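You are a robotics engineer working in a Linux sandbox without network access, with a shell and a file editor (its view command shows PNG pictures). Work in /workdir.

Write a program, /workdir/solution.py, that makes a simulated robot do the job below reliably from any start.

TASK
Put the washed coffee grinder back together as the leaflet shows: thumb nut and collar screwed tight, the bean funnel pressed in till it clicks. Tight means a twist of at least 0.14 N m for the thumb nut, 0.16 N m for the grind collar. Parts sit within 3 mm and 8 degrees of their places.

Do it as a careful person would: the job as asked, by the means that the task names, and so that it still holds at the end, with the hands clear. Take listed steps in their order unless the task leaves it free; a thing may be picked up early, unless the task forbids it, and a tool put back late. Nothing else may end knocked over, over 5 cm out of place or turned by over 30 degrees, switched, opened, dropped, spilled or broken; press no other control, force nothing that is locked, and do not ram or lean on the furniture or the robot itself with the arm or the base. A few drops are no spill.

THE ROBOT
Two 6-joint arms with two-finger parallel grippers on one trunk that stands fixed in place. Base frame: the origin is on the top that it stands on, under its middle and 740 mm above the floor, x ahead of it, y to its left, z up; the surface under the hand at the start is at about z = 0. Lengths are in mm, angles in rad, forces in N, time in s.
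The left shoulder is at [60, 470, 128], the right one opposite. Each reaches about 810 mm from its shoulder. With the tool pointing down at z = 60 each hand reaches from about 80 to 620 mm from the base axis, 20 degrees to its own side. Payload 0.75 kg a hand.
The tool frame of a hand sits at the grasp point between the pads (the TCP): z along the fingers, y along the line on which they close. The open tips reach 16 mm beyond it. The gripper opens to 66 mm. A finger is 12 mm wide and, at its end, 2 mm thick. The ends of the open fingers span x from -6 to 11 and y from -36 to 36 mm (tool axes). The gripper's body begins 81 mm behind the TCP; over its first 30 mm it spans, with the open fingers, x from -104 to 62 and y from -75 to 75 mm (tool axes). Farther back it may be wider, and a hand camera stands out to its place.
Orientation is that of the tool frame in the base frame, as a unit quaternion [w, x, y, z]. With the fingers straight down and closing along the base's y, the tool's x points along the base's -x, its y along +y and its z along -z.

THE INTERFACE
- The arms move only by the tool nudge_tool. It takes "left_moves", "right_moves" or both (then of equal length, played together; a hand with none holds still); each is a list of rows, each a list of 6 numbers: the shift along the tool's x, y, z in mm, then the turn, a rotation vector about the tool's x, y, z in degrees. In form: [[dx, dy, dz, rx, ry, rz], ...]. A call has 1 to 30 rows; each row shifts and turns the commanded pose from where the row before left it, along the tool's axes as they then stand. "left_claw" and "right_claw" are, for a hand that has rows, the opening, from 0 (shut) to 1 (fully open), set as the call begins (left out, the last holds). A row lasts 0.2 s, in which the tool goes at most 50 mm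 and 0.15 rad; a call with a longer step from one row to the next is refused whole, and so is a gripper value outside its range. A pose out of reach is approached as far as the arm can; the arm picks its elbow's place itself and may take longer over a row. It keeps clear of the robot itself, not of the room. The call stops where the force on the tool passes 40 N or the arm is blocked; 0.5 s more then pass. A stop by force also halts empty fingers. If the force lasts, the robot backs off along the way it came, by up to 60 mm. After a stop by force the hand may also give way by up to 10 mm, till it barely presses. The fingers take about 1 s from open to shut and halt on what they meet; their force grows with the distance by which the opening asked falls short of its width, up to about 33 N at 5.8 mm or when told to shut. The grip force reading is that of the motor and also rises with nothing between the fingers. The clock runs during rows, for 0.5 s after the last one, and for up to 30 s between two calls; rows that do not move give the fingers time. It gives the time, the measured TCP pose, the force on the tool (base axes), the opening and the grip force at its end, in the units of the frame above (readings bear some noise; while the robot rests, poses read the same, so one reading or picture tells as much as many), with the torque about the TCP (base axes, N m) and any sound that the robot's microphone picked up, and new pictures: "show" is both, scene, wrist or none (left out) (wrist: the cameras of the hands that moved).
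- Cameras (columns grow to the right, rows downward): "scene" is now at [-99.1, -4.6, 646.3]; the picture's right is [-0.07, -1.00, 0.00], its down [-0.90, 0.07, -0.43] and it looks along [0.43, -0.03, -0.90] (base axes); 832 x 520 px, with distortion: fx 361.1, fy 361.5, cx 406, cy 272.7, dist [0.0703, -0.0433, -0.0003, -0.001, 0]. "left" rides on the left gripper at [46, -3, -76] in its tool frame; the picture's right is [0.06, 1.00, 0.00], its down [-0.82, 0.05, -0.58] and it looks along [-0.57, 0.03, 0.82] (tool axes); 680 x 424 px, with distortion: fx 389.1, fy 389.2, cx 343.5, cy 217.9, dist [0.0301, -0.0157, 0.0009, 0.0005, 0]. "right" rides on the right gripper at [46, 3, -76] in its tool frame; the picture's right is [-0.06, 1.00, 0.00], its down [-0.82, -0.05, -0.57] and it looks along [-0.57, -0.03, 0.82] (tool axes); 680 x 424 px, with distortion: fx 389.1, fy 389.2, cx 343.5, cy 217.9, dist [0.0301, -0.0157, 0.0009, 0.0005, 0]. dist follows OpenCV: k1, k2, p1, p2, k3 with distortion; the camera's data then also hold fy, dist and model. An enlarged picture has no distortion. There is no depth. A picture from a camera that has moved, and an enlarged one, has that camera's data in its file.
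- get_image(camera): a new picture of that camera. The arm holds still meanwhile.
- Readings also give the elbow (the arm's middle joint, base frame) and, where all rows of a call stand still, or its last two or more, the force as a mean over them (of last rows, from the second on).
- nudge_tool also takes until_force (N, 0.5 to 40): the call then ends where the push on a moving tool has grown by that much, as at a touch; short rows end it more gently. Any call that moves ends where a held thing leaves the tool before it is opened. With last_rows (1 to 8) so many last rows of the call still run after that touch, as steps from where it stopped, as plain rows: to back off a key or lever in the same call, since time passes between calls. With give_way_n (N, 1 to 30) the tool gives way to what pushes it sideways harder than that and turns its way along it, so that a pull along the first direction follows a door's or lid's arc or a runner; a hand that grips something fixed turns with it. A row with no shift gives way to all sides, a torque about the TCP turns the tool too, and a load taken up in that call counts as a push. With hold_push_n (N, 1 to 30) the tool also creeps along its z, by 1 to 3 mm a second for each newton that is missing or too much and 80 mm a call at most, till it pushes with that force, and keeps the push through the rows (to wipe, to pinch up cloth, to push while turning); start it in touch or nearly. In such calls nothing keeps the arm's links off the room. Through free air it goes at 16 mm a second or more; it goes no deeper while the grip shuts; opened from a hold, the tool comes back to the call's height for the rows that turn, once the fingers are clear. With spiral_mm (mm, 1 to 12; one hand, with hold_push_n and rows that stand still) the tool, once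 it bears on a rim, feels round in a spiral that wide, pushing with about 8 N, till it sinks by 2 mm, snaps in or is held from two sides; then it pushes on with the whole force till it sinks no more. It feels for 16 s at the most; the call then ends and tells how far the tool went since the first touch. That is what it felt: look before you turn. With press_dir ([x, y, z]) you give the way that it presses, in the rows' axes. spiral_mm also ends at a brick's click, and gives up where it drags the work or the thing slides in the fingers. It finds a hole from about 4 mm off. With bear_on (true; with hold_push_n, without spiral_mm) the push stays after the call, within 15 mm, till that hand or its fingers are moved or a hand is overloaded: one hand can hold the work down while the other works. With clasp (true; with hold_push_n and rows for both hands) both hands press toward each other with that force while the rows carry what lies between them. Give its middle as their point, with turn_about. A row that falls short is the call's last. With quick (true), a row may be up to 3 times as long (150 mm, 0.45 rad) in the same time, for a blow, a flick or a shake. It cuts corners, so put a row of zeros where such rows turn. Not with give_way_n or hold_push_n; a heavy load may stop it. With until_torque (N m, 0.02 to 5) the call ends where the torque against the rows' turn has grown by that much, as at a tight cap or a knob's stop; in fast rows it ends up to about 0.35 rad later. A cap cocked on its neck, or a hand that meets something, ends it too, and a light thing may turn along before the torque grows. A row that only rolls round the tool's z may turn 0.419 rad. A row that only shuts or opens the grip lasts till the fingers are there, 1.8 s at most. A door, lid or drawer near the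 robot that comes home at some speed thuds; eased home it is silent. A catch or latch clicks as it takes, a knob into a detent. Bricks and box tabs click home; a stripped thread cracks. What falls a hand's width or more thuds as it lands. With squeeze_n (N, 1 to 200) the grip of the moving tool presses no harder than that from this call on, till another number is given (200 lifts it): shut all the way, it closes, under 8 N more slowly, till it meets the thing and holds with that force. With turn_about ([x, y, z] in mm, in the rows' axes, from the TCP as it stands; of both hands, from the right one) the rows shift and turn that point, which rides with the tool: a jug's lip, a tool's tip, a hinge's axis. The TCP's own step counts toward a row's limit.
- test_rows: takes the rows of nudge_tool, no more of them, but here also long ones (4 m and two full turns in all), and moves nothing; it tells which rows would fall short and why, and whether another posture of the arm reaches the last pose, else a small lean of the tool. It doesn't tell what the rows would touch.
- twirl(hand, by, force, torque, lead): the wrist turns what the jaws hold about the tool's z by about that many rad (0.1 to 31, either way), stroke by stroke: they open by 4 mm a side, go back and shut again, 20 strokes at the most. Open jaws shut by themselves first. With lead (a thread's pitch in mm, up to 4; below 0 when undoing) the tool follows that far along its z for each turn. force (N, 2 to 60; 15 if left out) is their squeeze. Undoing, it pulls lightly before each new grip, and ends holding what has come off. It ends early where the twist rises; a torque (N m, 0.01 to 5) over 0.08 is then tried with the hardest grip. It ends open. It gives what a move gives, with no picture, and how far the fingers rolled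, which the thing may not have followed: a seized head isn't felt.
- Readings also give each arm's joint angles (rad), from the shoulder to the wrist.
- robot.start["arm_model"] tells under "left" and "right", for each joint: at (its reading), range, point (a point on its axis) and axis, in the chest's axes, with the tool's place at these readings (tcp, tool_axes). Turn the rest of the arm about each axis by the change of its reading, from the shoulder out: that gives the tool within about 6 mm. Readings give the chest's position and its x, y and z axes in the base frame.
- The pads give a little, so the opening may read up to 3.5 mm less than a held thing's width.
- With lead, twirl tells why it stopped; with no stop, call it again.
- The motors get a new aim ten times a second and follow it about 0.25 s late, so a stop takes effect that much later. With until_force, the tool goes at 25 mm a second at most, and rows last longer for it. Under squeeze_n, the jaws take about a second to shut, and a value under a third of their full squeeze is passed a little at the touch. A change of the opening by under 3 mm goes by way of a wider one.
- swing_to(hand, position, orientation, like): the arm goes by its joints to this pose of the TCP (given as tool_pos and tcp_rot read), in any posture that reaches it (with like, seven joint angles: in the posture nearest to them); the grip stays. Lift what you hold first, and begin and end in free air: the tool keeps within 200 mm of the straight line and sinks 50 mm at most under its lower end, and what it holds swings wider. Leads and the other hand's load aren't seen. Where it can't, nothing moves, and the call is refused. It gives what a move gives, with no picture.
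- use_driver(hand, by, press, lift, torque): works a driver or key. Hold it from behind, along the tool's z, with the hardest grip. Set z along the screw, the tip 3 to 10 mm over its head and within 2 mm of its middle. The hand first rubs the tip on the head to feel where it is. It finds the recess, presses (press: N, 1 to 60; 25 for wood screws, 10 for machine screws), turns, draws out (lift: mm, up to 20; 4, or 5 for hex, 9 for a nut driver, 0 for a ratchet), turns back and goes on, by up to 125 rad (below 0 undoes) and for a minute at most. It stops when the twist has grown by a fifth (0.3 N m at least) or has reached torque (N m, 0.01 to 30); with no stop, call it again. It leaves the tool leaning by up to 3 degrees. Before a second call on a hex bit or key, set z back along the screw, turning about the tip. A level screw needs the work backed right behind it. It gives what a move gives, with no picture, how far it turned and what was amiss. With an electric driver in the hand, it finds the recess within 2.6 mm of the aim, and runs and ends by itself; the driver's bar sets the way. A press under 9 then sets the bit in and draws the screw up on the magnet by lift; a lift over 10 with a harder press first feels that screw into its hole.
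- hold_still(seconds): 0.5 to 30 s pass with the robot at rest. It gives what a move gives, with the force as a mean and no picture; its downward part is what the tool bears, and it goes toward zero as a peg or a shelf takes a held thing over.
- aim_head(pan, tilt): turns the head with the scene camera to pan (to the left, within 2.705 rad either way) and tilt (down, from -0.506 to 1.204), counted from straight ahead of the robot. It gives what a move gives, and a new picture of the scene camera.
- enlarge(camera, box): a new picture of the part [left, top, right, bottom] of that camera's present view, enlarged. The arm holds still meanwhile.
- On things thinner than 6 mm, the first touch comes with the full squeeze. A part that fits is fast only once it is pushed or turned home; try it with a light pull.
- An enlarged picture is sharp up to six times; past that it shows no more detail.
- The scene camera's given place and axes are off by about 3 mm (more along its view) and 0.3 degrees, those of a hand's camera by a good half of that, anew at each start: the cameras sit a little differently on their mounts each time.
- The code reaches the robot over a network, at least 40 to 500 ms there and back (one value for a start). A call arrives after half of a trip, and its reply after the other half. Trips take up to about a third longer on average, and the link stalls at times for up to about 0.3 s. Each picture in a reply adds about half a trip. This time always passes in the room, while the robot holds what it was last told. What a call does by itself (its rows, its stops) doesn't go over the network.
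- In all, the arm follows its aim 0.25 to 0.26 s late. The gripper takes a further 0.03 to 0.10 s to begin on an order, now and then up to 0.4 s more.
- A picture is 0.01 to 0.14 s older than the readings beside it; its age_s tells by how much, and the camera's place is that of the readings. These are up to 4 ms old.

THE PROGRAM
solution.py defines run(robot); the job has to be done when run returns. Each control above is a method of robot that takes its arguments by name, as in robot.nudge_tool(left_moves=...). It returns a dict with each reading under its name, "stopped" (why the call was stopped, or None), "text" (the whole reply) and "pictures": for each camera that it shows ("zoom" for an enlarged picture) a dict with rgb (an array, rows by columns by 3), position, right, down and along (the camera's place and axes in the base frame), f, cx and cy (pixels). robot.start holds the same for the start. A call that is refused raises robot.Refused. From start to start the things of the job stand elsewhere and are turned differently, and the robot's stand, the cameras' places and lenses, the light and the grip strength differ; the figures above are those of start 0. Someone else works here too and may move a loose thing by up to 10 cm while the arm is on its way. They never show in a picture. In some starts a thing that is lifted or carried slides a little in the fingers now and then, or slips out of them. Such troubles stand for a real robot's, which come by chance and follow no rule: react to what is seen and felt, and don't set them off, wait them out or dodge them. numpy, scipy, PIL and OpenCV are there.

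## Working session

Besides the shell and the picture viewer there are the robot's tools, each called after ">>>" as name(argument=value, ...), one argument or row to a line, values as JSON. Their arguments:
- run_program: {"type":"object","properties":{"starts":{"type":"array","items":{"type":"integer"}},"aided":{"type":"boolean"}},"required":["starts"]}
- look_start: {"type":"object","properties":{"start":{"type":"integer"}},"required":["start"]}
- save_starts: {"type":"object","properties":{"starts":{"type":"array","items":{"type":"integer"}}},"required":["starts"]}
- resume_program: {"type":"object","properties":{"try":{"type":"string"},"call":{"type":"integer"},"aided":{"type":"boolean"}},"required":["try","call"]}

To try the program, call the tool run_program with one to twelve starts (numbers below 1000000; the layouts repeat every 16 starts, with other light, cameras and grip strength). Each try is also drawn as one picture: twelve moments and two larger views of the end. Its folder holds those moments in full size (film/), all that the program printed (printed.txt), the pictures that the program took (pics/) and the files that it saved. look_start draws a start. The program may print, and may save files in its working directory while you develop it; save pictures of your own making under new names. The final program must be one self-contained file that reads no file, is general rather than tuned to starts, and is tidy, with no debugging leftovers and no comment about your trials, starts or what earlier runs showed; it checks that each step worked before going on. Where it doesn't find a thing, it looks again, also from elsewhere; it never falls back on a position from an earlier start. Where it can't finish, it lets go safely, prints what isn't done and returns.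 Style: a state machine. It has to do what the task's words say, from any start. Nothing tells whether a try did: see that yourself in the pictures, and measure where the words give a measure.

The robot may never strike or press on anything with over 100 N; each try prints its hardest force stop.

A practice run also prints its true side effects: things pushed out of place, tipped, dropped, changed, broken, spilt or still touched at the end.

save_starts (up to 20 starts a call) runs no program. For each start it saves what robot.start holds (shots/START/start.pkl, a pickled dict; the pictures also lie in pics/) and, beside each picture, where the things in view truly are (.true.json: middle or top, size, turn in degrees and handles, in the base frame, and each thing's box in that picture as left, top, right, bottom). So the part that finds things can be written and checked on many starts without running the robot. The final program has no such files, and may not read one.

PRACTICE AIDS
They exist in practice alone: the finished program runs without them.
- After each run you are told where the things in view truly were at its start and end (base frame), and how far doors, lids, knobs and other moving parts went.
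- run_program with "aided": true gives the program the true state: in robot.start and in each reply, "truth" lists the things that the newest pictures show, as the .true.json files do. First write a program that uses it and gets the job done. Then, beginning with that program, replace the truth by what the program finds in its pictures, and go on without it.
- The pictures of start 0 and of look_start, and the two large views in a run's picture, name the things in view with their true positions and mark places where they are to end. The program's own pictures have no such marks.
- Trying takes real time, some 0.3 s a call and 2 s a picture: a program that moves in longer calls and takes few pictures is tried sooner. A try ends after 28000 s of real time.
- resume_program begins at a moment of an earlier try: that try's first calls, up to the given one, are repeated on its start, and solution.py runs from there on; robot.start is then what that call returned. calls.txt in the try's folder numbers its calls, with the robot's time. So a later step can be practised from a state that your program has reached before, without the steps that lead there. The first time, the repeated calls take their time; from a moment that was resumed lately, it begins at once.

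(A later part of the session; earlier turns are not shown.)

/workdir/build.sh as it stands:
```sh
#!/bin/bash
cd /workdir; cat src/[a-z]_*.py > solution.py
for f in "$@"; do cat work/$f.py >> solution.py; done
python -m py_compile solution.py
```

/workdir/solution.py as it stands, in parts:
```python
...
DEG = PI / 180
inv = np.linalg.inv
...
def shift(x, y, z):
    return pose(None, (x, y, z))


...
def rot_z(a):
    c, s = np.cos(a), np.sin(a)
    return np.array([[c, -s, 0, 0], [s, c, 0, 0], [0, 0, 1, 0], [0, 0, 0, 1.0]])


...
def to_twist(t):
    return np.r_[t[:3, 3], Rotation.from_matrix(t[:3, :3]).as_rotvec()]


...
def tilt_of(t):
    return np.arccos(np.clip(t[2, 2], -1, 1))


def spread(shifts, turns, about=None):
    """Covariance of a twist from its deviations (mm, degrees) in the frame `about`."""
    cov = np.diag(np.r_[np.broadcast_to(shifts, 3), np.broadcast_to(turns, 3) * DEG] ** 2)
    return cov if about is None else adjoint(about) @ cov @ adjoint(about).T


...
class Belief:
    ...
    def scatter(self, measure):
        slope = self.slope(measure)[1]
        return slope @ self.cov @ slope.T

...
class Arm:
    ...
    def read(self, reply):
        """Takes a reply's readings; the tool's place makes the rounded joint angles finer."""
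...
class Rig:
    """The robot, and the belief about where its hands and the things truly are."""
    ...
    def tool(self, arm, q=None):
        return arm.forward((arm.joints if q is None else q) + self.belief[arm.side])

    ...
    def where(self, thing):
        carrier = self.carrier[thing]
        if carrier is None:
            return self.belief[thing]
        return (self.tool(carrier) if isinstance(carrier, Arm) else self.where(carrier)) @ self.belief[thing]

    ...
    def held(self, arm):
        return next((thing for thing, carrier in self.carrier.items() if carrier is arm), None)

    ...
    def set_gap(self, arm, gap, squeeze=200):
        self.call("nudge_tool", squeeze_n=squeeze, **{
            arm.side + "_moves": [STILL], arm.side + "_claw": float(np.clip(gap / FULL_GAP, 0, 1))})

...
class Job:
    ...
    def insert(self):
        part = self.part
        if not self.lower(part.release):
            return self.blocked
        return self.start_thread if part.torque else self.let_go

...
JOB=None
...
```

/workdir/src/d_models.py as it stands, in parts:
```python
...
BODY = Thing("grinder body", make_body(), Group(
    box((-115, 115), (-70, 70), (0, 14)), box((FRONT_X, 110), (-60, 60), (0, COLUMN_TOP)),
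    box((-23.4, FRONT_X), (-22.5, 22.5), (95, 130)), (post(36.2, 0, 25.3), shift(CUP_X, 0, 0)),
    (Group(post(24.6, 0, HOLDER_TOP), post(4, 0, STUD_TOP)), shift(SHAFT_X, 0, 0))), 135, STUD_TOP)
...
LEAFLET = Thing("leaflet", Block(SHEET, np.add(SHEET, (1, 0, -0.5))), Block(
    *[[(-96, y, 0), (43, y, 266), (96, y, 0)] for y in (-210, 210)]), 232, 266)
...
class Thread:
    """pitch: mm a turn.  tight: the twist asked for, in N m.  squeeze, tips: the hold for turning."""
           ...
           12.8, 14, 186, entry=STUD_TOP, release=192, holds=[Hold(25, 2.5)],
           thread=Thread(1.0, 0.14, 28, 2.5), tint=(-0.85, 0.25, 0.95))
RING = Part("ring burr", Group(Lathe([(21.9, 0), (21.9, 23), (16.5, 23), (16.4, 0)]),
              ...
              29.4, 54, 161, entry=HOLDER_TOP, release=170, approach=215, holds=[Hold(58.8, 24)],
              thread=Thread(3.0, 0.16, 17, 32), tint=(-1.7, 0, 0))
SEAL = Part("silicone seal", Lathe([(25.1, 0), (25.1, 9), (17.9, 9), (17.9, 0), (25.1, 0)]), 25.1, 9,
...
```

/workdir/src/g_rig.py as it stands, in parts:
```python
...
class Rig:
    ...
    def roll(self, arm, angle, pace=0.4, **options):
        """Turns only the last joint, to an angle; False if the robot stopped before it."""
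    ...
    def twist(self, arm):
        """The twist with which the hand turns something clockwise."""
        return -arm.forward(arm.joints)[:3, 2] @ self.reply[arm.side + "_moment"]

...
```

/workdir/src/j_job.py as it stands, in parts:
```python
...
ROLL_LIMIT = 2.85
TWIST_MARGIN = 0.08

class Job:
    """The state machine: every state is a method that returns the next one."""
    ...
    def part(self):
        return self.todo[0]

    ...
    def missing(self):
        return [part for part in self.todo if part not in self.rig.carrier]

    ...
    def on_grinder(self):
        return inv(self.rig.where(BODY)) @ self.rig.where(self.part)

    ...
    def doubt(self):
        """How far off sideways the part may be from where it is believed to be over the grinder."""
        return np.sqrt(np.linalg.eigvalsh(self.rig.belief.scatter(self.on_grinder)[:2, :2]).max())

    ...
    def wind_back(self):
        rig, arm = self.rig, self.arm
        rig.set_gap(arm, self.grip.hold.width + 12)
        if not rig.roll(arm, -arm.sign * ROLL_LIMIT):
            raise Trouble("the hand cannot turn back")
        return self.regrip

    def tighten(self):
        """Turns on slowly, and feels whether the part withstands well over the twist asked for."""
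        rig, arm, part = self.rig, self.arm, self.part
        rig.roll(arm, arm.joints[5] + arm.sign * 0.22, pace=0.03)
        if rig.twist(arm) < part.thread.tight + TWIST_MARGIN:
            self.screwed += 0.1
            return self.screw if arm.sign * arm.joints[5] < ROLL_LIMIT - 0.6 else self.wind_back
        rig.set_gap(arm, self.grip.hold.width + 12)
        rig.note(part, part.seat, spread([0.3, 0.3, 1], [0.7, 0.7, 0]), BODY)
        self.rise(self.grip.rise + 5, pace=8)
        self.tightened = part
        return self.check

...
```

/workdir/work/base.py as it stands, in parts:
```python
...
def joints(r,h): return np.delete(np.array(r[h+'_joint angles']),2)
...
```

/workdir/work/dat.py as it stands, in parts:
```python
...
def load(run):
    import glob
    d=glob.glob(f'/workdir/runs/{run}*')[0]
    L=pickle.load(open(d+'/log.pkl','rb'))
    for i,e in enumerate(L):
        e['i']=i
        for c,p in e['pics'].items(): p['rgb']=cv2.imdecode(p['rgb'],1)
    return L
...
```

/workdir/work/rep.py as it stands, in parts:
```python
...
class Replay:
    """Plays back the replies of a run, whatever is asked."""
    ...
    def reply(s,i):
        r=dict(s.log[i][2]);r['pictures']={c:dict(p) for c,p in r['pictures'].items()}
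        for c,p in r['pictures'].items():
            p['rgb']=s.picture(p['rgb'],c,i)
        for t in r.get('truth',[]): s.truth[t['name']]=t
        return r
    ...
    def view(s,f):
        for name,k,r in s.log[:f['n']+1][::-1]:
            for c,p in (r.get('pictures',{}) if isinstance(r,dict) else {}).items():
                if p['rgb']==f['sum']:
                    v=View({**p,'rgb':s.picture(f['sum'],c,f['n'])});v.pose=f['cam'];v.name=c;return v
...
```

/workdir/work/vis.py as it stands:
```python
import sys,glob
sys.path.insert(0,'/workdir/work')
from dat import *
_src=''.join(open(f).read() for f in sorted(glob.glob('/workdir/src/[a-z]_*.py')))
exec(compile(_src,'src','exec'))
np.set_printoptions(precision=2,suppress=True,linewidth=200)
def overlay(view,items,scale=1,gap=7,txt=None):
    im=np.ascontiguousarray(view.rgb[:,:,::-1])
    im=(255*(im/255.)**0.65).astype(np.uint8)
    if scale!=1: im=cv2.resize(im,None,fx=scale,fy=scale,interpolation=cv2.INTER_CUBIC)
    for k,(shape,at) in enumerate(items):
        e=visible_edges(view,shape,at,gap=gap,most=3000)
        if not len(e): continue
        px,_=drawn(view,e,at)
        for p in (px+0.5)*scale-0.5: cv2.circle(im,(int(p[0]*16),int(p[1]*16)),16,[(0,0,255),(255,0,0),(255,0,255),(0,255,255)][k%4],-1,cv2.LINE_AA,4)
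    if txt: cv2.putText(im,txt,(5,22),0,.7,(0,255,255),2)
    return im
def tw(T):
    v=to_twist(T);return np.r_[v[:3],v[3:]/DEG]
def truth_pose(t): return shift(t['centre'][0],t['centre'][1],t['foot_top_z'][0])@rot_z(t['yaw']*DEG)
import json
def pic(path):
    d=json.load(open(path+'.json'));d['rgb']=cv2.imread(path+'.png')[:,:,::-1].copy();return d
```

```bash
cd /workdir; ls runs/011_start2; grep -n "M \[" runs/011_start2/printed.txt | tail -14; python - <<'EOF'
import pickle
L=pickle.load(open('/workdir/runs/011_start2/log.pkl','rb'))
for n,k,r in L:
    if isinstance(r,dict) and r.get('stopped') and n!='fit': print(n,{a:b for a,b in k.items() if 'moves' not in a},r['stopped'],r['left_moment'],r['right_moment'])
EOF
```

```text
calls.txt
film
film.png
log.pkl
pics
printed.txt
solution.py
113:#107 326s    more 7 roll 2.368 M [-0.22, -0.07, 0.38] F [-5.0, 5.0, -0.9] lag [  1.  -1.  -2.   0.   9. -81.] gap 23.2
182:#165 448s    stroke -3.29 [ -0.    -0.   169.94] M [0.32, 0.17, 0.08] F [11.0, -15.4, 4.2] lag [ -1. -16.  -5.  -1.  10. -37.] gap 57.4
190:#175 484s    stroke -5.82 [ -0.01  -0.03 170.13] M [0.6, -0.07, 0.08] F [11.9, -15.1, 4.1] lag [ -1. -20.  -1.   4.   4. -37.] gap 57.4
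198:#184 517s    stroke -5.82 [ -0.02  -0.07 167.99] M [0.5, -0.09, 0.08] F [9.7, -13.8, 2.9] lag [  0. -21.  -4.   4.   4. -39.] gap 58.0
207:#194 553s    stroke -5.41 [ -0.01  -0.13 165.19] M [0.16, -0.09, 0.03] F [0.0, 0.6, -0.2] lag [0. 0. 0. 0. 0. 0.] gap 58.3
210:#195 554s M [0.14, -0.12, 0.06] F [-0.7, 1.0, -0.8] lag [0. 0. 0. 0. 0. 0.] gap 58.3
212:#196 556s    more 0 roll -2.510 M [0.25, 0.11, 0.63] F [7.0, -10.5, -0.5] lag [ -0. -20.   1.   4.   2. -69.] gap 58.3
214:#197 558s    more 1 roll -2.523 M [-0.14, -0.11, 0.82] F [4.3, -8.2, -0.9] lag [ -0. -20.   1.   4.   3. -96.] gap 58.3
216:#198 560s    more 2 roll -2.583 M [-0.2, -0.23, 0.74] F [1.2, -3.9, -0.3] lag [ -0. -19.   1.   2.   1. -76.] gap 58.3
218:#199 562s    more 3 roll -2.637 M [-0.19, -0.17, 0.59] F [1.7, -4.2, -1.8] lag [ -0. -19.   0.   2.   0. -63.] gap 58.3
220:#200 564s    more 4 roll -2.697 M [-0.24, -0.2, 0.37] F [2.1, -3.2, -0.9] lag [ -0. -18.   0.   2.  -1. -43.] gap 57.7
222:#201 565s    more 5 roll -2.719 M [-0.03, 0.0, 0.55] F [4.1, -7.4, 0.0] lag [  0. -18.   0.   1.   1. -61.] gap 57.4
224:#202 567s    more 6 roll -2.734 M [-0.19, -0.15, 0.8] F [3.8, -7.1, 0.3] lag [ -0. -18.   0.   1.   0. -86.] gap 57.4
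226:#203 569s    more 7 roll -2.759 M [0.0, -0.17, 0.96] F [3.3, -8.1, -0.3] lag [   0.  -18.   -0.    0.    1. -101.] gap 57.4
nudge_tool {'until_torque': 0.2} stopped in row 5 (left hand): the torque grew by the amount asked; the commanded pose is now the measured one [-0.08, -0.14, -0.23] [0.02, -0.01, 0.02]
nudge_tool {'until_torque': 0.22} stopped in row 21 (left hand): the torque grew by the amount asked; the commanded pose is now the measured one [0.16, -0.09, 0.03] [-0.01, -0.01, 0.03]
```

```bash
cd /workdir; python - <<'EOF'
s=open('/workdir/src/j_job.py').read()
a=s.index('        rig.roll(arm, arm.joints[5] + arm.sign * 0.22');b=s.index('        rig.set_gap(arm, self.grip.hold.width + 12)\n        rig.note')
s=s[:a]+'''        felt = []
        while sum(twist > part.thread.tight + TWIST_MARGIN for twist in felt) < 2:
            if len(felt) == 7:
                self.screwed += 0.1
                return self.screw if arm.sign * arm.joints[5] < ROLL_LIMIT - 0.6 else self.wind_back
            rig.roll(arm, arm.aim[5] + arm.sign * 0.03, pace=0.02)
            felt.append(rig.twist(arm))
'''+s[b:]
s=s.replace("TWIST_MARGIN = 0.08","TWIST_MARGIN = 0.1")
open('/workdir/src/j_job.py','w').write(s)
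s=open('/workdir/src/d_models.py').read()
s=s.replace("Thread(1.0, 0.14, 28, 2.5)","Thread(1.0, 0.14, 30, 2.5)").replace("Thread(3.0, 0.16, 17, 32)","Thread(3.0, 0.16, 20, 32)")
open('/workdir/src/d_models.py','w').write(s)
EOF
cat > work/dev.py <<'EOF'


# ================= DEV HARNESS =================
import pickle, traceback, time
np.set_printoptions(precision=1,suppress=True,linewidth=200)
def tw(T):
    v=to_twist(T);return np.r_[v[:3],v[3:]/DEG]
def truth_pose(t):
    return shift(t['centre'][0],t['centre'][1],t['foot_top_z'][0])@rot_z((t['yaw']+90*(t['name'] in('leaflet','grinder body')))*DEG)
class Spy:
    def __init__(s,robot):
        s.robot=robot;s.start=robot.start;s.Refused=robot.Refused;s.log=[];s.truth={};s.n=0;s.t=0;s.seen=[];s.keep('start',{},s.start)
    def keep(s,name,k,r):
        if r.get('pictures'): s.seen=[t['name'] for t in r.get('truth',[])]
        for t in r.get('truth',[]): s.truth[t['name']]=t
        s.t=r.get('time',s.t)
        e={a:b for a,b in r.items() if a not in('pictures','text')}
        e['pictures']={c:{a:(b if a!='rgb' else int(np.asarray(b).sum())) for a,b in p.items()} for c,p in r.get('pictures',{}).items()}
        s.log.append((name,k,e))
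        odd={a:b for a,b in r.items() if not a.startswith(('left_','right_','chest','head')) and 'allow a turn' not in a and 'it has an f' not in a and a!='taken' and a not in('pictures','text','time','truth','arm_model') and (a!='stopped' or b)}
        if odd and s.n and name=='nudge_tool': say('   !!',{a:b for a,b in odd.items() if not a.startswith('stopped in')})
    def __getattr__(s,name):
        def f(**k):
            s.n+=1
            try: r=getattr(s.robot,name)(**k)
            except s.Refused as e: s.log.append((name,k,str(e)));say('REFUSED',e);raise
            s.keep(name,k,r);return r
        return f
SPY=JOB=None
TRACE=open('trace.txt','w')
def say(*a): print('#%d %.0fs'%(SPY.n,SPY.t),*a,file=TRACE,flush=True)
_fit=Rig.fit
def fit_(s,view,shape,place,slack=0.,**k):
    guess=place();cov=s.belief.scatter(lambda:inv(view.camera())@place())+spread(.15,.1)+slack
    fit=_fit(s,view,shape,place,slack,**k)
    name=next((t.name for t in s.carrier if t.shape is shape),'fingers')
    d=tw(inv(guess)@fit.pose)
    if not(name=='fingers' and fit.support>.6): say('   fit',name,'wide' if np.any(slack) else '','%.2f n%d s%.0f'%(fit.support,fit.count,fit.surprise),d)
    SPY.log.append(('fit',dict(n=SPY.n,name=name,sum=int(view.rgb.sum()),cam=view.pose,guess=guess,cov=cov,wide=bool(np.any(slack)),pose=fit.pose,support=fit.support,
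        things={t.name:s.where(t) for t in s.carrier},held=[t.name for t,c in s.carrier.items() if isinstance(c,Arm)],tools={a.side:(s.tool(a),a.gap) for a in s.arms},truth=dict(SPY.truth),seen=SPY.seen),None))
    return fit
Rig.fit=fit_
def traced(cls,name,after):
    f=getattr(cls,name)
    @functools.wraps(f)
    def g(s,*a,**k):
        r=f(s,*a,**k);after(s,r,*a,**k);return r
    setattr(cls,name,g)
def wrench(s,arm): return 'F',s.reply[arm.side+'_ft_force'],'M',s.reply[arm.side+'_moment'],'gap',arm.gap
traced(Rig,'set_gap',lambda s,r,arm,gap,*a,**k:say('   gap',round(gap,1),'->',arm.gap,s.reply[arm.side+'_gripper_force']))
traced(Rig,'roll',lambda s,r,arm,*a,**k:say('   roll %.2f'%arm.joints[5],r,'tilt %.1f'%(180-tilt_of(s.tool(arm))/DEG),'screwed %.1f'%JOB.screwed,*wrench(s,arm)))
traced(Rig,'read_turn',lambda s,r,*a,**k:r or say('   turn unclear'))
def tell(j,part):
    t=SPY.truth.get(part.name);b=SPY.truth.get('grinder body')
    if t and b and part.name in SPY.seen: say('   TRUTH',part.name,np.array(t['centre'][:2])-b['centre'][:2]-part.seat[:2,3],t['foot_top_z'],'yaw',t['yaw'],'tilt',t['tilt'],'| body',b['centre'],b['yaw'],b['tilt'])
traced(Job,'plan',lambda j,r:say('=====',j.part.name,j.arm.side,'at',j.rig.where(j.part)[:2,3],'lean',round(j.grip.lean/DEG),'skew',j.grip.skew/DEG,'rest',None if j.rest is None else j.rest[:2,3]))
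traced(Job,'sight',lambda j,r:(say('   sighted',j.on_grinder()[:3,3]-j.part.seat[:3,3]*(1,1,0),'doubt %.2f'%j.doubt()),tell(j,j.part)))
traced(Job,'align',lambda j,r:say('   aligned',j.on_grinder()[:3,3]-j.part.seat[:3,3]*(1,1,0)))
traced(Job,'survey',lambda j,r:say('   missing',[p.name for p in j.missing()],LEAFLET in j.rig.carrier))
def state(name):
    f=getattr(Job,name)
    @functools.wraps(f)
    def g(j):
        say('--',name);part=j.todo[0] if j.todo else None
        try: r=f(j)
        except Trouble as e:
            say('TROUBLE',name,e)
            if part: tell(j,part)
            raise
        if name in('check','reach_thread') and part in j.rig.carrier:
            at=inv(j.rig.where(BODY))@j.rig.where(part)
            say('   seated',part.name,at[:3,3]-part.seat[:3,3],'tilt %.1f'%(tilt_of(at)/DEG));tell(j,part)
        return r
    setattr(Job,name,g)
for n in 'survey calibrate seek choose approach hover take set_down carry align insert click_in blocked let_go reach_thread regrip screw wind_back tighten inspect check reseat press recover put_back review finish'.split():
    if hasattr(Job,n): state(n)
def run(robot):
    global SPY,JOB
    SPY=Spy(robot);JOB=Job(SPY)
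    try:
        if 'SETUP' in globals(): SETUP(JOB)
        JOB.run()
    except Exception: print(traceback.format_exc()[-1500:]);say(traceback.format_exc())
    print('time',SPY.t,'calls',SPY.n)
    if type(robot).__name__!='Replay': pickle.dump(SPY.log,open('log.pkl','wb'))

_drive=Rig.drive
def drive(s,arm,path,pace=45,free=True,**o):
    q0,sag=arm.joints,arm.sag
    r=_drive(s,arm,path,pace,free,**o)
    SPY.log.append(('drive',dict(side=arm.side,q0=q0,goal=path[-1],aim=arm.aim,sag=sag,q=arm.joints,free=free,ok=r,held=getattr(s.held(arm),'name',None)),None))
    if not free and s.held(arm): say('   push',len(path),JOB.on_grinder()[:3,3]-JOB.part.seat[:3,3]*(1,1,0),*wrench(s,arm))
    return r
Rig.drive=drive
EOF
./build.sh dev; python -m pyflakes solution.py 2>/dev/null | head
```

```text
(no output)
```

```bash
cd /workdir/work; cat > t16.py <<'EOF'
import sys;sys.path.insert(0,'/workdir/work');sys.path.insert(0,'/workdir')
from rep import Replay
import solution,time
t=time.time();solution.run(Replay(sys.argv[1]));print(time.time()-t)
EOF
python t16.py 012_start16; cat trace.txt | cut -c1-150
```

```text
Traceback (most recent call last):
  File "/workdir/solution.py", line 2156, in run
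    JOB.run()
    ~~~~~~~^^
  File "/workdir/solution.py", line 1583, in run
    state = state()
  File "/workdir/solution.py", line 2139, in g
    try: r=f(j)
           ~^^^
  File "/workdir/solution.py", line 1669, in calibrate
    view = rig.hand_view(arm)
  File "/workdir/solution.py", line 1044, in hand_view
    picture = self.call("nudge_tool", show="wrist", **{arm.side + "_moves": [STILL]})["pictures"][arm.side]
              ~~~~~~~~~~~~~~~~~~~~~~~~~~~~~~~~~~~~~~~~~~~~~~~~~~~~~~~~~~~~~~~~~~~~~~~~~~~~~~~~~~~^^^^^^^^^^
KeyError: 'right'

time 30.0 calls 17
34.31306171417236
#0 0s -- choose
#0 0s -- survey
#9 9s    fit grinder body  0.83 n579 s1 [ 2.5 -0.  -3.8 -0.   0.1  0.2]
#9 9s    fit silicone seal  0.98 n75 s0 [-0.  -0.   0.1  0.  -0.  -0. ]
#9 9s    fit thumb nut  0.95 n43 s0 [-0.1 -0.1 -0.  -0.  -0.   0. ]
#9 9s    fit grind collar  0.79 n108 s0 [-0.3 -0.1  0.2  0.  -0.  -0. ]
#9 9s    fit dosing cup  0.78 n144 s0 [-0.2 -0.1 -0.1 -0.   0.   0. ]
#9 9s    fit finger guard  0.78 n156 s0 [-0.2 -0.1 -0.  -0.  -0.  -0. ]
#9 9s    fit funnel lid  0.71 n126 s0 [-0.3 -0.1  0.  -0.  -0.  -0. ]
#9 9s    fit sweeper wheel  0.70 n121 s0 [-0.3 -0.   0.1 -0.   0.   0.5]
#9 9s    fit cone burr  0.89 n29 s0 [-0.3 -0.1 -0.  -0.   0.   0. ]
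#9 9s    fit bean funnel  0.61 n378 s0 [-0.2 -0.  -0.1  0.  -0.  -0. ]
#9 9s    fit grounds chute  0.87 n81 s0 [ 0. -0. -0. -0. -0.  0.]
#9 9s    missing ['ring burr'] True
#9 9s -- calibrate
#11 16s    fit grinder body  0.63 n546 s4 [-24.1 -16.8  -0.3  -2.1   3.1  -2.1]
#12 17s    gap 36 -> 36.1 0.0
#14 20s    fit grinder body  0.65 n462 s0 [ 0.7  0.6 -0.  -0.  -0.   0. ]
#14 20s -- calibrate
#17 30s Traceback (most recent call last):
  File "/workdir/solution.py", line 2156, in run
    JOB.run()
    ~~~~~~~^^
  File "/workdir/solution.py", line 1583, in run
    state = state()
  File "/workdir/solution.py", line 2139, in g
    try: r=f(j)
           ~^^^
  File "/workdir/solution.py", line 1669, in calibrate
    view = rig.hand_view(arm)
  File "/workdir/solution.py", line 1044, in hand_view
    picture = self.call("nudge_tool", show="wrist", **{arm.side + "_moves": [STILL]})["pictures"][arm.side]
              ~~~~~~~~~~~~~~~~~~~~~~~~~~~~~~~~~~~~~~~~~~~~~~~~~~~~~~~~~~~~~~~~~~~~~~~~~~~~~~~~~~~^^^^^^^^^^
KeyError: 'right'
```

>>> run_program(
  starts=[32,33,34,36,45,47],
  aided=true,
)

```text
start 32: the program ran to its end; ended at 1053 s after 509 calls; force stops 0; side effects: none; picture: runs/013_start32/film.png
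truly, at the start (base frame, mm): dosing cup middle [71.0, 110.0, 31.0], turned 31.0 degrees; grounds chute middle [210.0, 274.0, 22.0], turned 54.0 degrees; sweeper wheel middle [120.0, -42.0, 5.0], turned -66.0 degrees; cone burr middle [430.0, 129.0, 11.0], turned -90.0 degrees; ring burr middle [529.0, -30.0, 12.0], turned -173.0 degrees; silicone seal middle [293.0, 287.0, 5.0], turned 9.0 degrees; finger guard middle [167.0, -240.0, 28.0], turned 32.0 degrees; funnel lid middle [367.0, -463.0, 16.0], turned -5.0 degrees; thumb nut middle [106.0, 323.0, 7.0], turned 71.0 degrees; grind collar middle [424.0, 274.0, 27.0], turned 142.0 degrees; bean funnel middle [398.0, -214.0, 40.0], turned 129.0 degrees; grinder body middle [325.0, -10.0, 99.0], turned -90.0 degrees; leaflet middle [588.0, 276.0, 133.0], turned -92.0 degrees
truly, at the end (base frame, mm): dosing cup middle [262.0, -9.0, 47.0], turned 106.0 degrees; grounds chute middle [282.0, -10.0, 121.0], turned -90.0 degrees; ring burr middle [360.0, -9.0, 180.0], turned 89.0 degrees; silicone seal middle [359.0, -10.0, 200.0], turned -46.0 degrees; finger guard middle [361.0, -9.0, 252.0], turned 156.0 degrees; funnel lid middle [360.0, -10.0, 293.0], turned -170.0 degrees; thumb nut middle [360.0, -10.0, 193.0], turned -44.0 degrees; grind collar middle [360.0, -10.0, 188.0], turned 95.0 degrees; bean funnel middle [360.0, -10.0, 245.0], turned 131.0 degrees
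Trouble: the dosing cup is not where it was seen
The dosing cup is in place.
The grounds chute is in place.
The sweeper wheel is in place.
Trouble: the cone burr is not in the hand
The cone burr is in place.
The thumb nut is in place.
Trouble: the fingers did not close on the ring burr
The ring burr is in place.
The grind collar is in place.
The silicone seal is in place.
The bean funnel is in place.
The finger guard is in place.
The funnel lid is in place.
The grinder is put together.
time 1052.8 calls 509

start 33: the program ran to its end; ended at 638 s after 236 calls; force stops 0; side effects: none; picture: runs/013_start33/film.png
truly, at the start (base frame, mm): dosing cup middle [197.0, -231.0, 31.0], turned -138.0 degrees; grounds chute middle [526.0, 22.0, 22.0], turned -54.0 degrees; sweeper wheel middle [252.0, 242.0, 5.0], turned 5.0 degrees; cone burr middle [197.0, -142.0, 11.0], turned 29.0 degrees; ring burr middle [242.0, 426.0, 12.0], turned 109.0 degrees; silicone seal middle [256.0, 344.0, 5.0], turned -96.0 degrees; finger guard middle [508.0, -133.0, 28.0], turned 86.0 degrees; funnel lid middle [490.0, -345.0, 16.0], turned 101.0 degrees; thumb nut middle [338.0, 321.0, 7.0], turned 106.0 degrees; grind collar middle [412.0, 170.0, 27.0], turned -9.0 degrees; bean funnel middle [343.0, -158.0, 40.0], turned 115.0 degrees; grinder body middle [325.0, 40.0, 99.0], turned -90.0 degrees; leaflet middle [588.0, 320.0, 133.0], turned -89.0 degrees
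truly, at the end (base frame, mm): dosing cup middle [252.0, -270.0, 29.0], turned -145.0 degrees; grounds chute middle [526.0, 22.0, 22.0], turned -54.0 degrees; sweeper wheel middle [252.0, 242.0, 5.0], turned 5.0 degrees; cone burr middle [197.0, -142.0, 11.0], turned 29.0 degrees; ring burr middle [242.0, 426.0, 12.0], turned 109.0 degrees; silicone seal middle [256.0, 344.0, 5.0], turned -96.0 degrees; finger guard middle [508.0, -133.0, 28.0], turned 86.0 degrees; funnel lid middle [490.0, -345.0, 16.0], turned 101.0 degrees; thumb nut middle [338.0, 321.0, 7.0], turned 106.0 degrees; grind collar middle [412.0, 170.0, 27.0], turned -9.0 degrees; bean funnel middle [343.0, -158.0, 40.0], turned 115.0 degrees; leaflet middle [588.0, 320.0, 133.0], turned -89.0 degrees
Trouble: the arm was stopped on its way
Trouble: the dosing cup is not to be found
Trouble: the dosing cup is not to be found
Trouble: the dosing cup is not to be found
Trouble: the dosing cup is not to be found
Trouble: the dosing cup is not to be found
Not done: dosing cup, grounds chute, sweeper wheel, cone burr, thumb nut, ring burr, grind collar, silicone seal, bean funnel, finger guard, funnel lid
time 637.4 calls 236

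start 34: the program ran to its end; ended at 909 s after 485 calls; force stops 0; side effects: none; picture: runs/013_start34/film.png
truly, at the start (base frame, mm): dosing cup middle [124.0, -65.0, 31.0], turned -116.0 degrees; grounds chute middle [207.0, 467.0, 22.0], turned -85.0 degrees; sweeper wheel middle [51.0, 272.0, 5.0], turned 123.0 degrees; cone burr middle [425.0, 254.0, 11.0], turned -65.0 degrees; ring burr middle [316.0, 248.0, 12.0], turned -150.0 degrees; silicone seal middle [411.0, 386.0, 5.0], turned 34.0 degrees; finger guard middle [241.0, -254.0, 28.0], turned 114.0 degrees; funnel lid middle [470.0, -316.0, 16.0], turned 82.0 degrees; thumb nut middle [148.0, 205.0, 7.0], turned -111.0 degrees; grind collar middle [151.0, 79.0, 27.0], turned 165.0 degrees; bean funnel middle [378.0, -82.0, 40.0], turned 160.0 degrees; grinder body middle [325.0, 90.0, 99.0], turned -90.0 degrees; leaflet middle [573.0, 402.0, 133.0], turned -86.0 degrees
truly, at the end (base frame, mm): dosing cup middle [263.0, 90.0, 47.0], turned -55.0 degrees; grounds chute middle [282.0, 90.0, 121.0], turned -90.0 degrees; ring burr middle [360.0, 90.0, 180.0], turned 89.0 degrees; silicone seal middle [360.0, 91.0, 200.0], turned -24.0 degrees; finger guard middle [360.0, 90.0, 252.0], turned -170.0 degrees; funnel lid middle [361.0, 90.0, 293.0], turned -173.0 degrees; thumb nut middle [360.0, 90.0, 193.0], turned -95.0 degrees; grind collar middle [360.0, 90.0, 188.0], turned 158.0 degrees; bean funnel middle [360.0, 90.0, 245.0], turned -169.0 degrees; leaflet middle [573.0, 402.0, 133.0], turned -86.0 degrees
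The dosing cup is in place.
The grounds chute is in place.
The sweeper wheel is in place.
The cone burr is in place.
The thumb nut is in place.
The ring burr is in place.
The grind collar is in place.
The silicone seal is in place.
The bean funnel is in place.
The finger guard is in place.
The funnel lid is in place.
The grinder is put together.
time 908.9 calls 485

start 36: the program ran to its end; ended at 1015 s after 542 calls; force stops 0; side effects: none; picture: runs/013_start36/film.png
truly, at the start (base frame, mm): dosing cup middle [454.0, -151.0, 31.0], turned 12.0 degrees; grounds chute middle [459.0, 175.0, 22.0], turned 152.0 degrees; sweeper wheel middle [495.0, 292.0, 5.0], turned -60.0 degrees; cone burr middle [175.0, 322.0, 11.0], turned -142.0 degrees; ring burr middle [213.0, 128.0, 12.0], turned 21.0 degrees; silicone seal middle [275.0, 384.0, 5.0], turned -28.0 degrees; finger guard middle [248.0, -295.0, 28.0], turned -84.0 degrees; funnel lid middle [366.0, -338.0, 16.0], turned -2.0 degrees; thumb nut middle [144.0, 219.0, 7.0], turned 26.0 degrees; grind collar middle [346.0, 279.0, 27.0], turned 100.0 degrees; bean funnel middle [327.0, -127.0, 40.0], turned -26.0 degrees; grinder body middle [375.0, 40.0, 99.0], turned -90.0 degrees
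truly, at the end (base frame, mm): dosing cup middle [312.0, 40.0, 47.0], turned 26.0 degrees; grounds chute middle [332.0, 41.0, 121.0], turned -91.0 degrees; ring burr middle [410.0, 40.0, 180.0], turned -90.0 degrees; silicone seal middle [410.0, 40.0, 200.0], turned -103.0 degrees; finger guard middle [410.0, 40.0, 252.0], turned -25.0 degrees; funnel lid middle [411.0, 38.0, 293.0], turned 74.0 degrees; thumb nut middle [410.0, 40.0, 193.0], turned 20.0 degrees; grind collar middle [410.0, 40.0, 188.0], turned 174.0 degrees; bean funnel middle [411.0, 39.0, 245.0], turned -13.0 degrees
The dosing cup is in place.
The grounds chute is in place.
The sweeper wheel is in place.
The cone burr is in place.
The thumb nut is in place.
The ring burr is in place.
The grind collar is in place.
The silicone seal is in place.
The bean funnel is in place.
The finger guard is in place.
The funnel lid is in place.
The grinder is put together.
time 1015.1 calls 542

start 45: the program ran to its end; ended at 1231 s after 569 calls; force stops 0; side effects: none; picture: runs/013_start45/film.png
truly, at the start (base frame, mm): dosing cup middle [277.0, -315.0, 31.0], turned -137.0 degrees; sweeper wheel middle [138.0, -47.0, 5.0], turned 153.0 degrees; cone burr middle [491.0, 80.0, 11.0], turned 92.0 degrees; ring burr middle [377.0, 69.0, 12.0], turned 137.0 degrees; silicone seal middle [305.0, 167.0, 5.0], turned -24.0 degrees; finger guard middle [320.0, -219.0, 28.0], turned -4.0 degrees; funnel lid middle [448.0, -526.0, 16.0], turned -152.0 degrees; thumb nut middle [503.0, 276.0, 7.0], turned -140.0 degrees; grind collar middle [262.0, 305.0, 27.0], turned 150.0 degrees; bean funnel middle [474.0, -293.0, 40.0], turned -20.0 degrees; grinder body middle [375.0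, -60.0, 99.0], turned -90.0 degrees; leaflet middle [637.0, 300.0, 133.0], turned -90.0 degrees
truly, at the end (base frame, mm): dosing cup middle [312.0, -58.0, 47.0], turned -168.0 degrees; grounds chute middle [331.0, -57.0, 121.0], turned -91.0 degrees; ring burr middle [409.0, -60.0, 180.0], turned 88.0 degrees; silicone seal middle [409.0, -60.0, 200.0], turned -36.0 degrees; finger guard middle [410.0, -58.0, 252.0], turned -126.0 degrees; funnel lid middle [410.0, -59.0, 293.0], turned 149.0 degrees; thumb nut middle [409.0, -59.0, 193.0], turned 158.0 degrees; grind collar middle [409.0, -59.0, 188.0], turned 95.0 degrees; bean funnel middle [409.0, -59.0, 245.0], turned 22.0 degrees
The dosing cup is in place.
The grounds chute is in place.
The sweeper wheel is in place.
The cone burr is in place.
The thumb nut is in place.
Trouble: the arm was stopped on its way
The ring burr is in place.
The grind collar is in place.
The silicone seal is in place.
The bean funnel is in place.
The finger guard is in place.
The funnel lid is in place.
The grinder is put together.
time 1231.0 calls 569

start 47: the program ran to its end; ended at 892 s after 467 calls; force stops 0; side effects: none; picture: runs/013_start47/film.png
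truly, at the start (base frame, mm): dosing cup middle [153.0, -165.0, 31.0], turned -44.0 degrees; grounds chute middle [94.0, 197.0, 22.0], turned -108.0 degrees; sweeper wheel middle [278.0, 327.0, 5.0], turned 105.0 degrees; cone burr middle [258.0, 250.0, 11.0], turned 39.0 degrees; ring burr middle [313.0, 122.0, 12.0], turned -108.0 degrees; silicone seal middle [214.0, 118.0, 5.0], turned -73.0 degrees; finger guard middle [250.0, -319.0, 28.0], turned 170.0 degrees; funnel lid middle [431.0, -395.0, 16.0], turned 49.0 degrees; thumb nut middle [87.0, -62.0, 7.0], turned 105.0 degrees; grind collar middle [464.0, -57.0, 27.0], turned -84.0 degrees; bean funnel middle [440.0, -203.0, 40.0], turned 152.0 degrees; grinder body middle [275.0, -10.0, 99.0], turned -90.0 degrees; leaflet middle [522.0, 357.0, 133.0], turned -88.0 degrees
truly, at the end (base frame, mm): dosing cup middle [211.0, -4.0, 47.0], turned -105.0 degrees; grounds chute middle [231.0, -6.0, 121.0], turned -92.0 degrees; sweeper wheel middle [309.0, -8.0, 160.0], turned 87.0 degrees; ring burr middle [308.0, -8.0, 180.0], turned -92.0 degrees; silicone seal middle [309.0, -8.0, 200.0], turned -71.0 degrees; finger guard middle [309.0, -9.0, 252.0], turned -38.0 degrees; funnel lid middle [308.0, -8.0, 293.0], turned 123.0 degrees; thumb nut middle [309.0, -8.0, 193.0], turned -19.0 degrees; grind collar middle [309.0, -8.0, 188.0], turned -154.0 degrees; bean funnel middle [309.0, -8.0, 245.0], turned 139.0 degrees; leaflet middle [522.0, 357.0, 133.0], turned -88.0 degrees
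The dosing cup is in place.
The grounds chute is in place.
The sweeper wheel is in place.
The cone burr is in place.
The thumb nut is in place.
The ring burr is in place.
The grind collar is in place.
The silicone seal is in place.
The bean funnel is in place.
The finger guard is in place.
The funnel lid is in place.
The grinder is put together.
time 892.2 calls 467
```

```bash
cd /workdir; cp -r src work/src_013; head -60 runs/013_start33/trace.txt | tail -42 | cut -c1-220; grep -h -B4 -A1 "TROUBLE\|left the tool" runs/013_start{32,45}/trace.txt | cut -c1-220
```

```text
#14 48s -- calibrate
#17 58s    fit grinder body  0.74 n598 s9 [-25.4  13.6   8.6   3.3   3.7   1.3]
#18 61s    gap 36 -> 36.1 0.1
#20 64s    fit grinder body  0.78 n522 s2 [-0.4  0.4 -0.1  0.2  0.  -0.2]
#20 64s -- calibrate
#20 64s -- seek
#21 66s    gap 66.0 -> 66.1 0.1
#23 70s    fit grinder body  0.69 n181 s2 [-1.7 -3.7 -2.6 -0.4  0.1  0.2]
#23 70s    fit grounds chute  0.79 n104 s0 [-0.1  0.1 -0.1 -0.  -0.  -0. ]
#23 70s -- seek
#23 70s -- choose
#23 70s ===== dosing cup right at [ 196.4 -232.5] lean 16 skew [0. 0. 0.] rest None
#23 70s -- approach
#25 85s    fit dosing cup  0.62 n202 s4 [ 1.8  5.4  4.8  0.6 -0.3  0.1]
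#25 85s    fit dosing cup wide 0.62 n202 s4 [ 1.9  5.4  4.7  0.5 -0.3  0. ]
#25 85s    fit cone burr  0.79 n42 s0 [-0.1  0.1  0.   0.  -0.   0.1]
#25 85s    fit bean funnel  0.56 n339 s0 [-0.  -0.   0.1  0.   0.1 -0. ]
#25 85s -- hover
#27 88s    fit dosing cup  0.77 n264 s1 [-0.8 -0.   0.4  0.1  0.  -0.1]
#27 88s    fit dosing cup wide 0.77 n264 s0 [-0.8 -0.1  0.4  0.1  0.  -0.1]
#27 88s -- take
#30 94s    gap 0 -> 56.8 32.5
#32 96s    fit dosing cup  0.83 n334 s0 [-0.3 -0.2  0.1  0.1  0.2  0. ]
#32 96s    fit dosing cup wide 0.83 n333 s0 [-0.3 -0.2  0.1  0.2  0.2 -0. ]
#32 96s -- carry
#33 100s    !! {'stopped': 'stopped in row 7 (right hand): the held thing left the tool; the commanded pose is now the measured one'}
#33 100s TROUBLE carry the arm was stopped on its way
#33 100s    TRUTH dosing cup [  -9.8 -310. ] [-2.0, 60.0] yaw -145.0 tilt 90 | body [325.0, 40.0, 99.0] -90.0 0
#33 100s -- recover
#34 101s    gap 65 -> 65.0 0.0
#35 104s -- choose
#35 104s -- survey
#43 109s    fit grinder body  0.77 n598 s0 [0. 0. 0. 0. 0. 0.]
#43 109s    fit grounds chute  0.60 n12 s0 [ 0.1 -0.   0.   0.  -0.  -0. ]
#43 109s    fit sweeper wheel  0.84 n111 s0 [-0.  -0.   0.   0.  -0.  -0.2]
#43 109s    fit cone burr  0.75 n39 s0 [-0.  -0.  -0.   0.   0.   0.1]
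#43 109s    fit thumb nut  0.90 n37 s0 [ 0. -0. -0. -0.  0. -0.]
#43 109s    fit ring burr  0.63 n76 s0 [ 0.   0.  -0.  -0.   0.   0.1]
#43 109s    fit grind collar  0.73 n108 s0 [-0.  0.  0.  0. -0. -0.]
#43 109s    fit silicone seal  0.96 n74 s0 [ 0. -0.  0.  0. -0. -0.]
#43 109s    fit bean funnel  0.55 n378 s0 [ 0.  -0.  -0.1  0.   0.   0. ]
#43 109s    fit finger guard  0.61 n116 s0 [ 0. -0. -0.  0.  0.  0.]
#24 80s -- approach
#25 81s    gap 66.0 -> 65.9 0.0
#27 86s    fit dosing cup  0.11 n207 s3 [-4.6 -4.2  2.5 -0.5  0.5 -0.2]
#27 86s    fit dosing cup wide 0.11 n207 s1 [-4.9 -4.3  1.5 -0.3  0.1 -0.1]
#27 86s TROUBLE approach the dosing cup is not where it was seen
#27 86s    TRUTH dosing cup [-203.8  191. ] [0.0, 62.0] yaw 31.0 tilt 0 | body [325.0, -10.0, 99.0] -90.0 0
--
#136 302s    fit cone burr  0.59 n91 s1 [ 0.1  1.2 -0.   0.1  0.1  0.3]
#136 302s    fit cone burr wide 0.60 n90 s0 [0.1 1.2 0.1 0.  0.  0.3]
#136 302s -- take
#139 307s    gap 0 -> 27.7 26.8
#141 310s    !! {'stopped': 'stopped in row 1 (left hand): the held thing left the tool; the commanded pose is now the measured one'}
#141 310s TROUBLE take the cone burr is not in the hand
#141 310s    TRUTH cone burr [ 67.9 140. ] [0.0, 22.0] yaw -86.0 tilt 0 | body [325.0, -10.0, 99.0] -90.0 0
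--
#277 589s    fit ring burr  0.80 n200 s1 [-0.9  0.1  0.2 -0.   0.1 -0.1]
#277 589s    fit ring burr wide 0.80 n201 s0 [-0.9  0.1  0.3  0.   0.  -0.2]
#277 589s -- take
#284 602s    gap 0 -> 48.6 27.0
#284 602s TROUBLE take the fingers did not close on the ring burr
#284 602s    TRUTH ring burr [168.9 -20. ] [0.0, 23.0] yaw -173.0 tilt 0 | body [325.0, -10.0, 99.0] -90.0 0
--
#315 714s    gap 0 -> 41.6 22.5
#317 717s    fit ring burr  0.76 n189 s1 [-0.3  0.6  0.4 -0.   0.3  0.5]
#317 717s    fit ring burr wide 0.76 n188 s0 [-0.3  0.5  0.4 -0.1  0.4  0.6]
#317 717s -- set_down
#318 720s    !! {'stopped': 'stopped in row 9 (left hand): the held thing left the tool; the commanded pose is now the measured one'}
#318 720s TROUBLE set_down the arm was stopped on its way
#318 720s    TRUTH ring burr [-87.1 157. ] [0.0, 23.0] yaw 121.0 tilt 0 | body [375.0, -60.0, 99.0] -90.0 0
```

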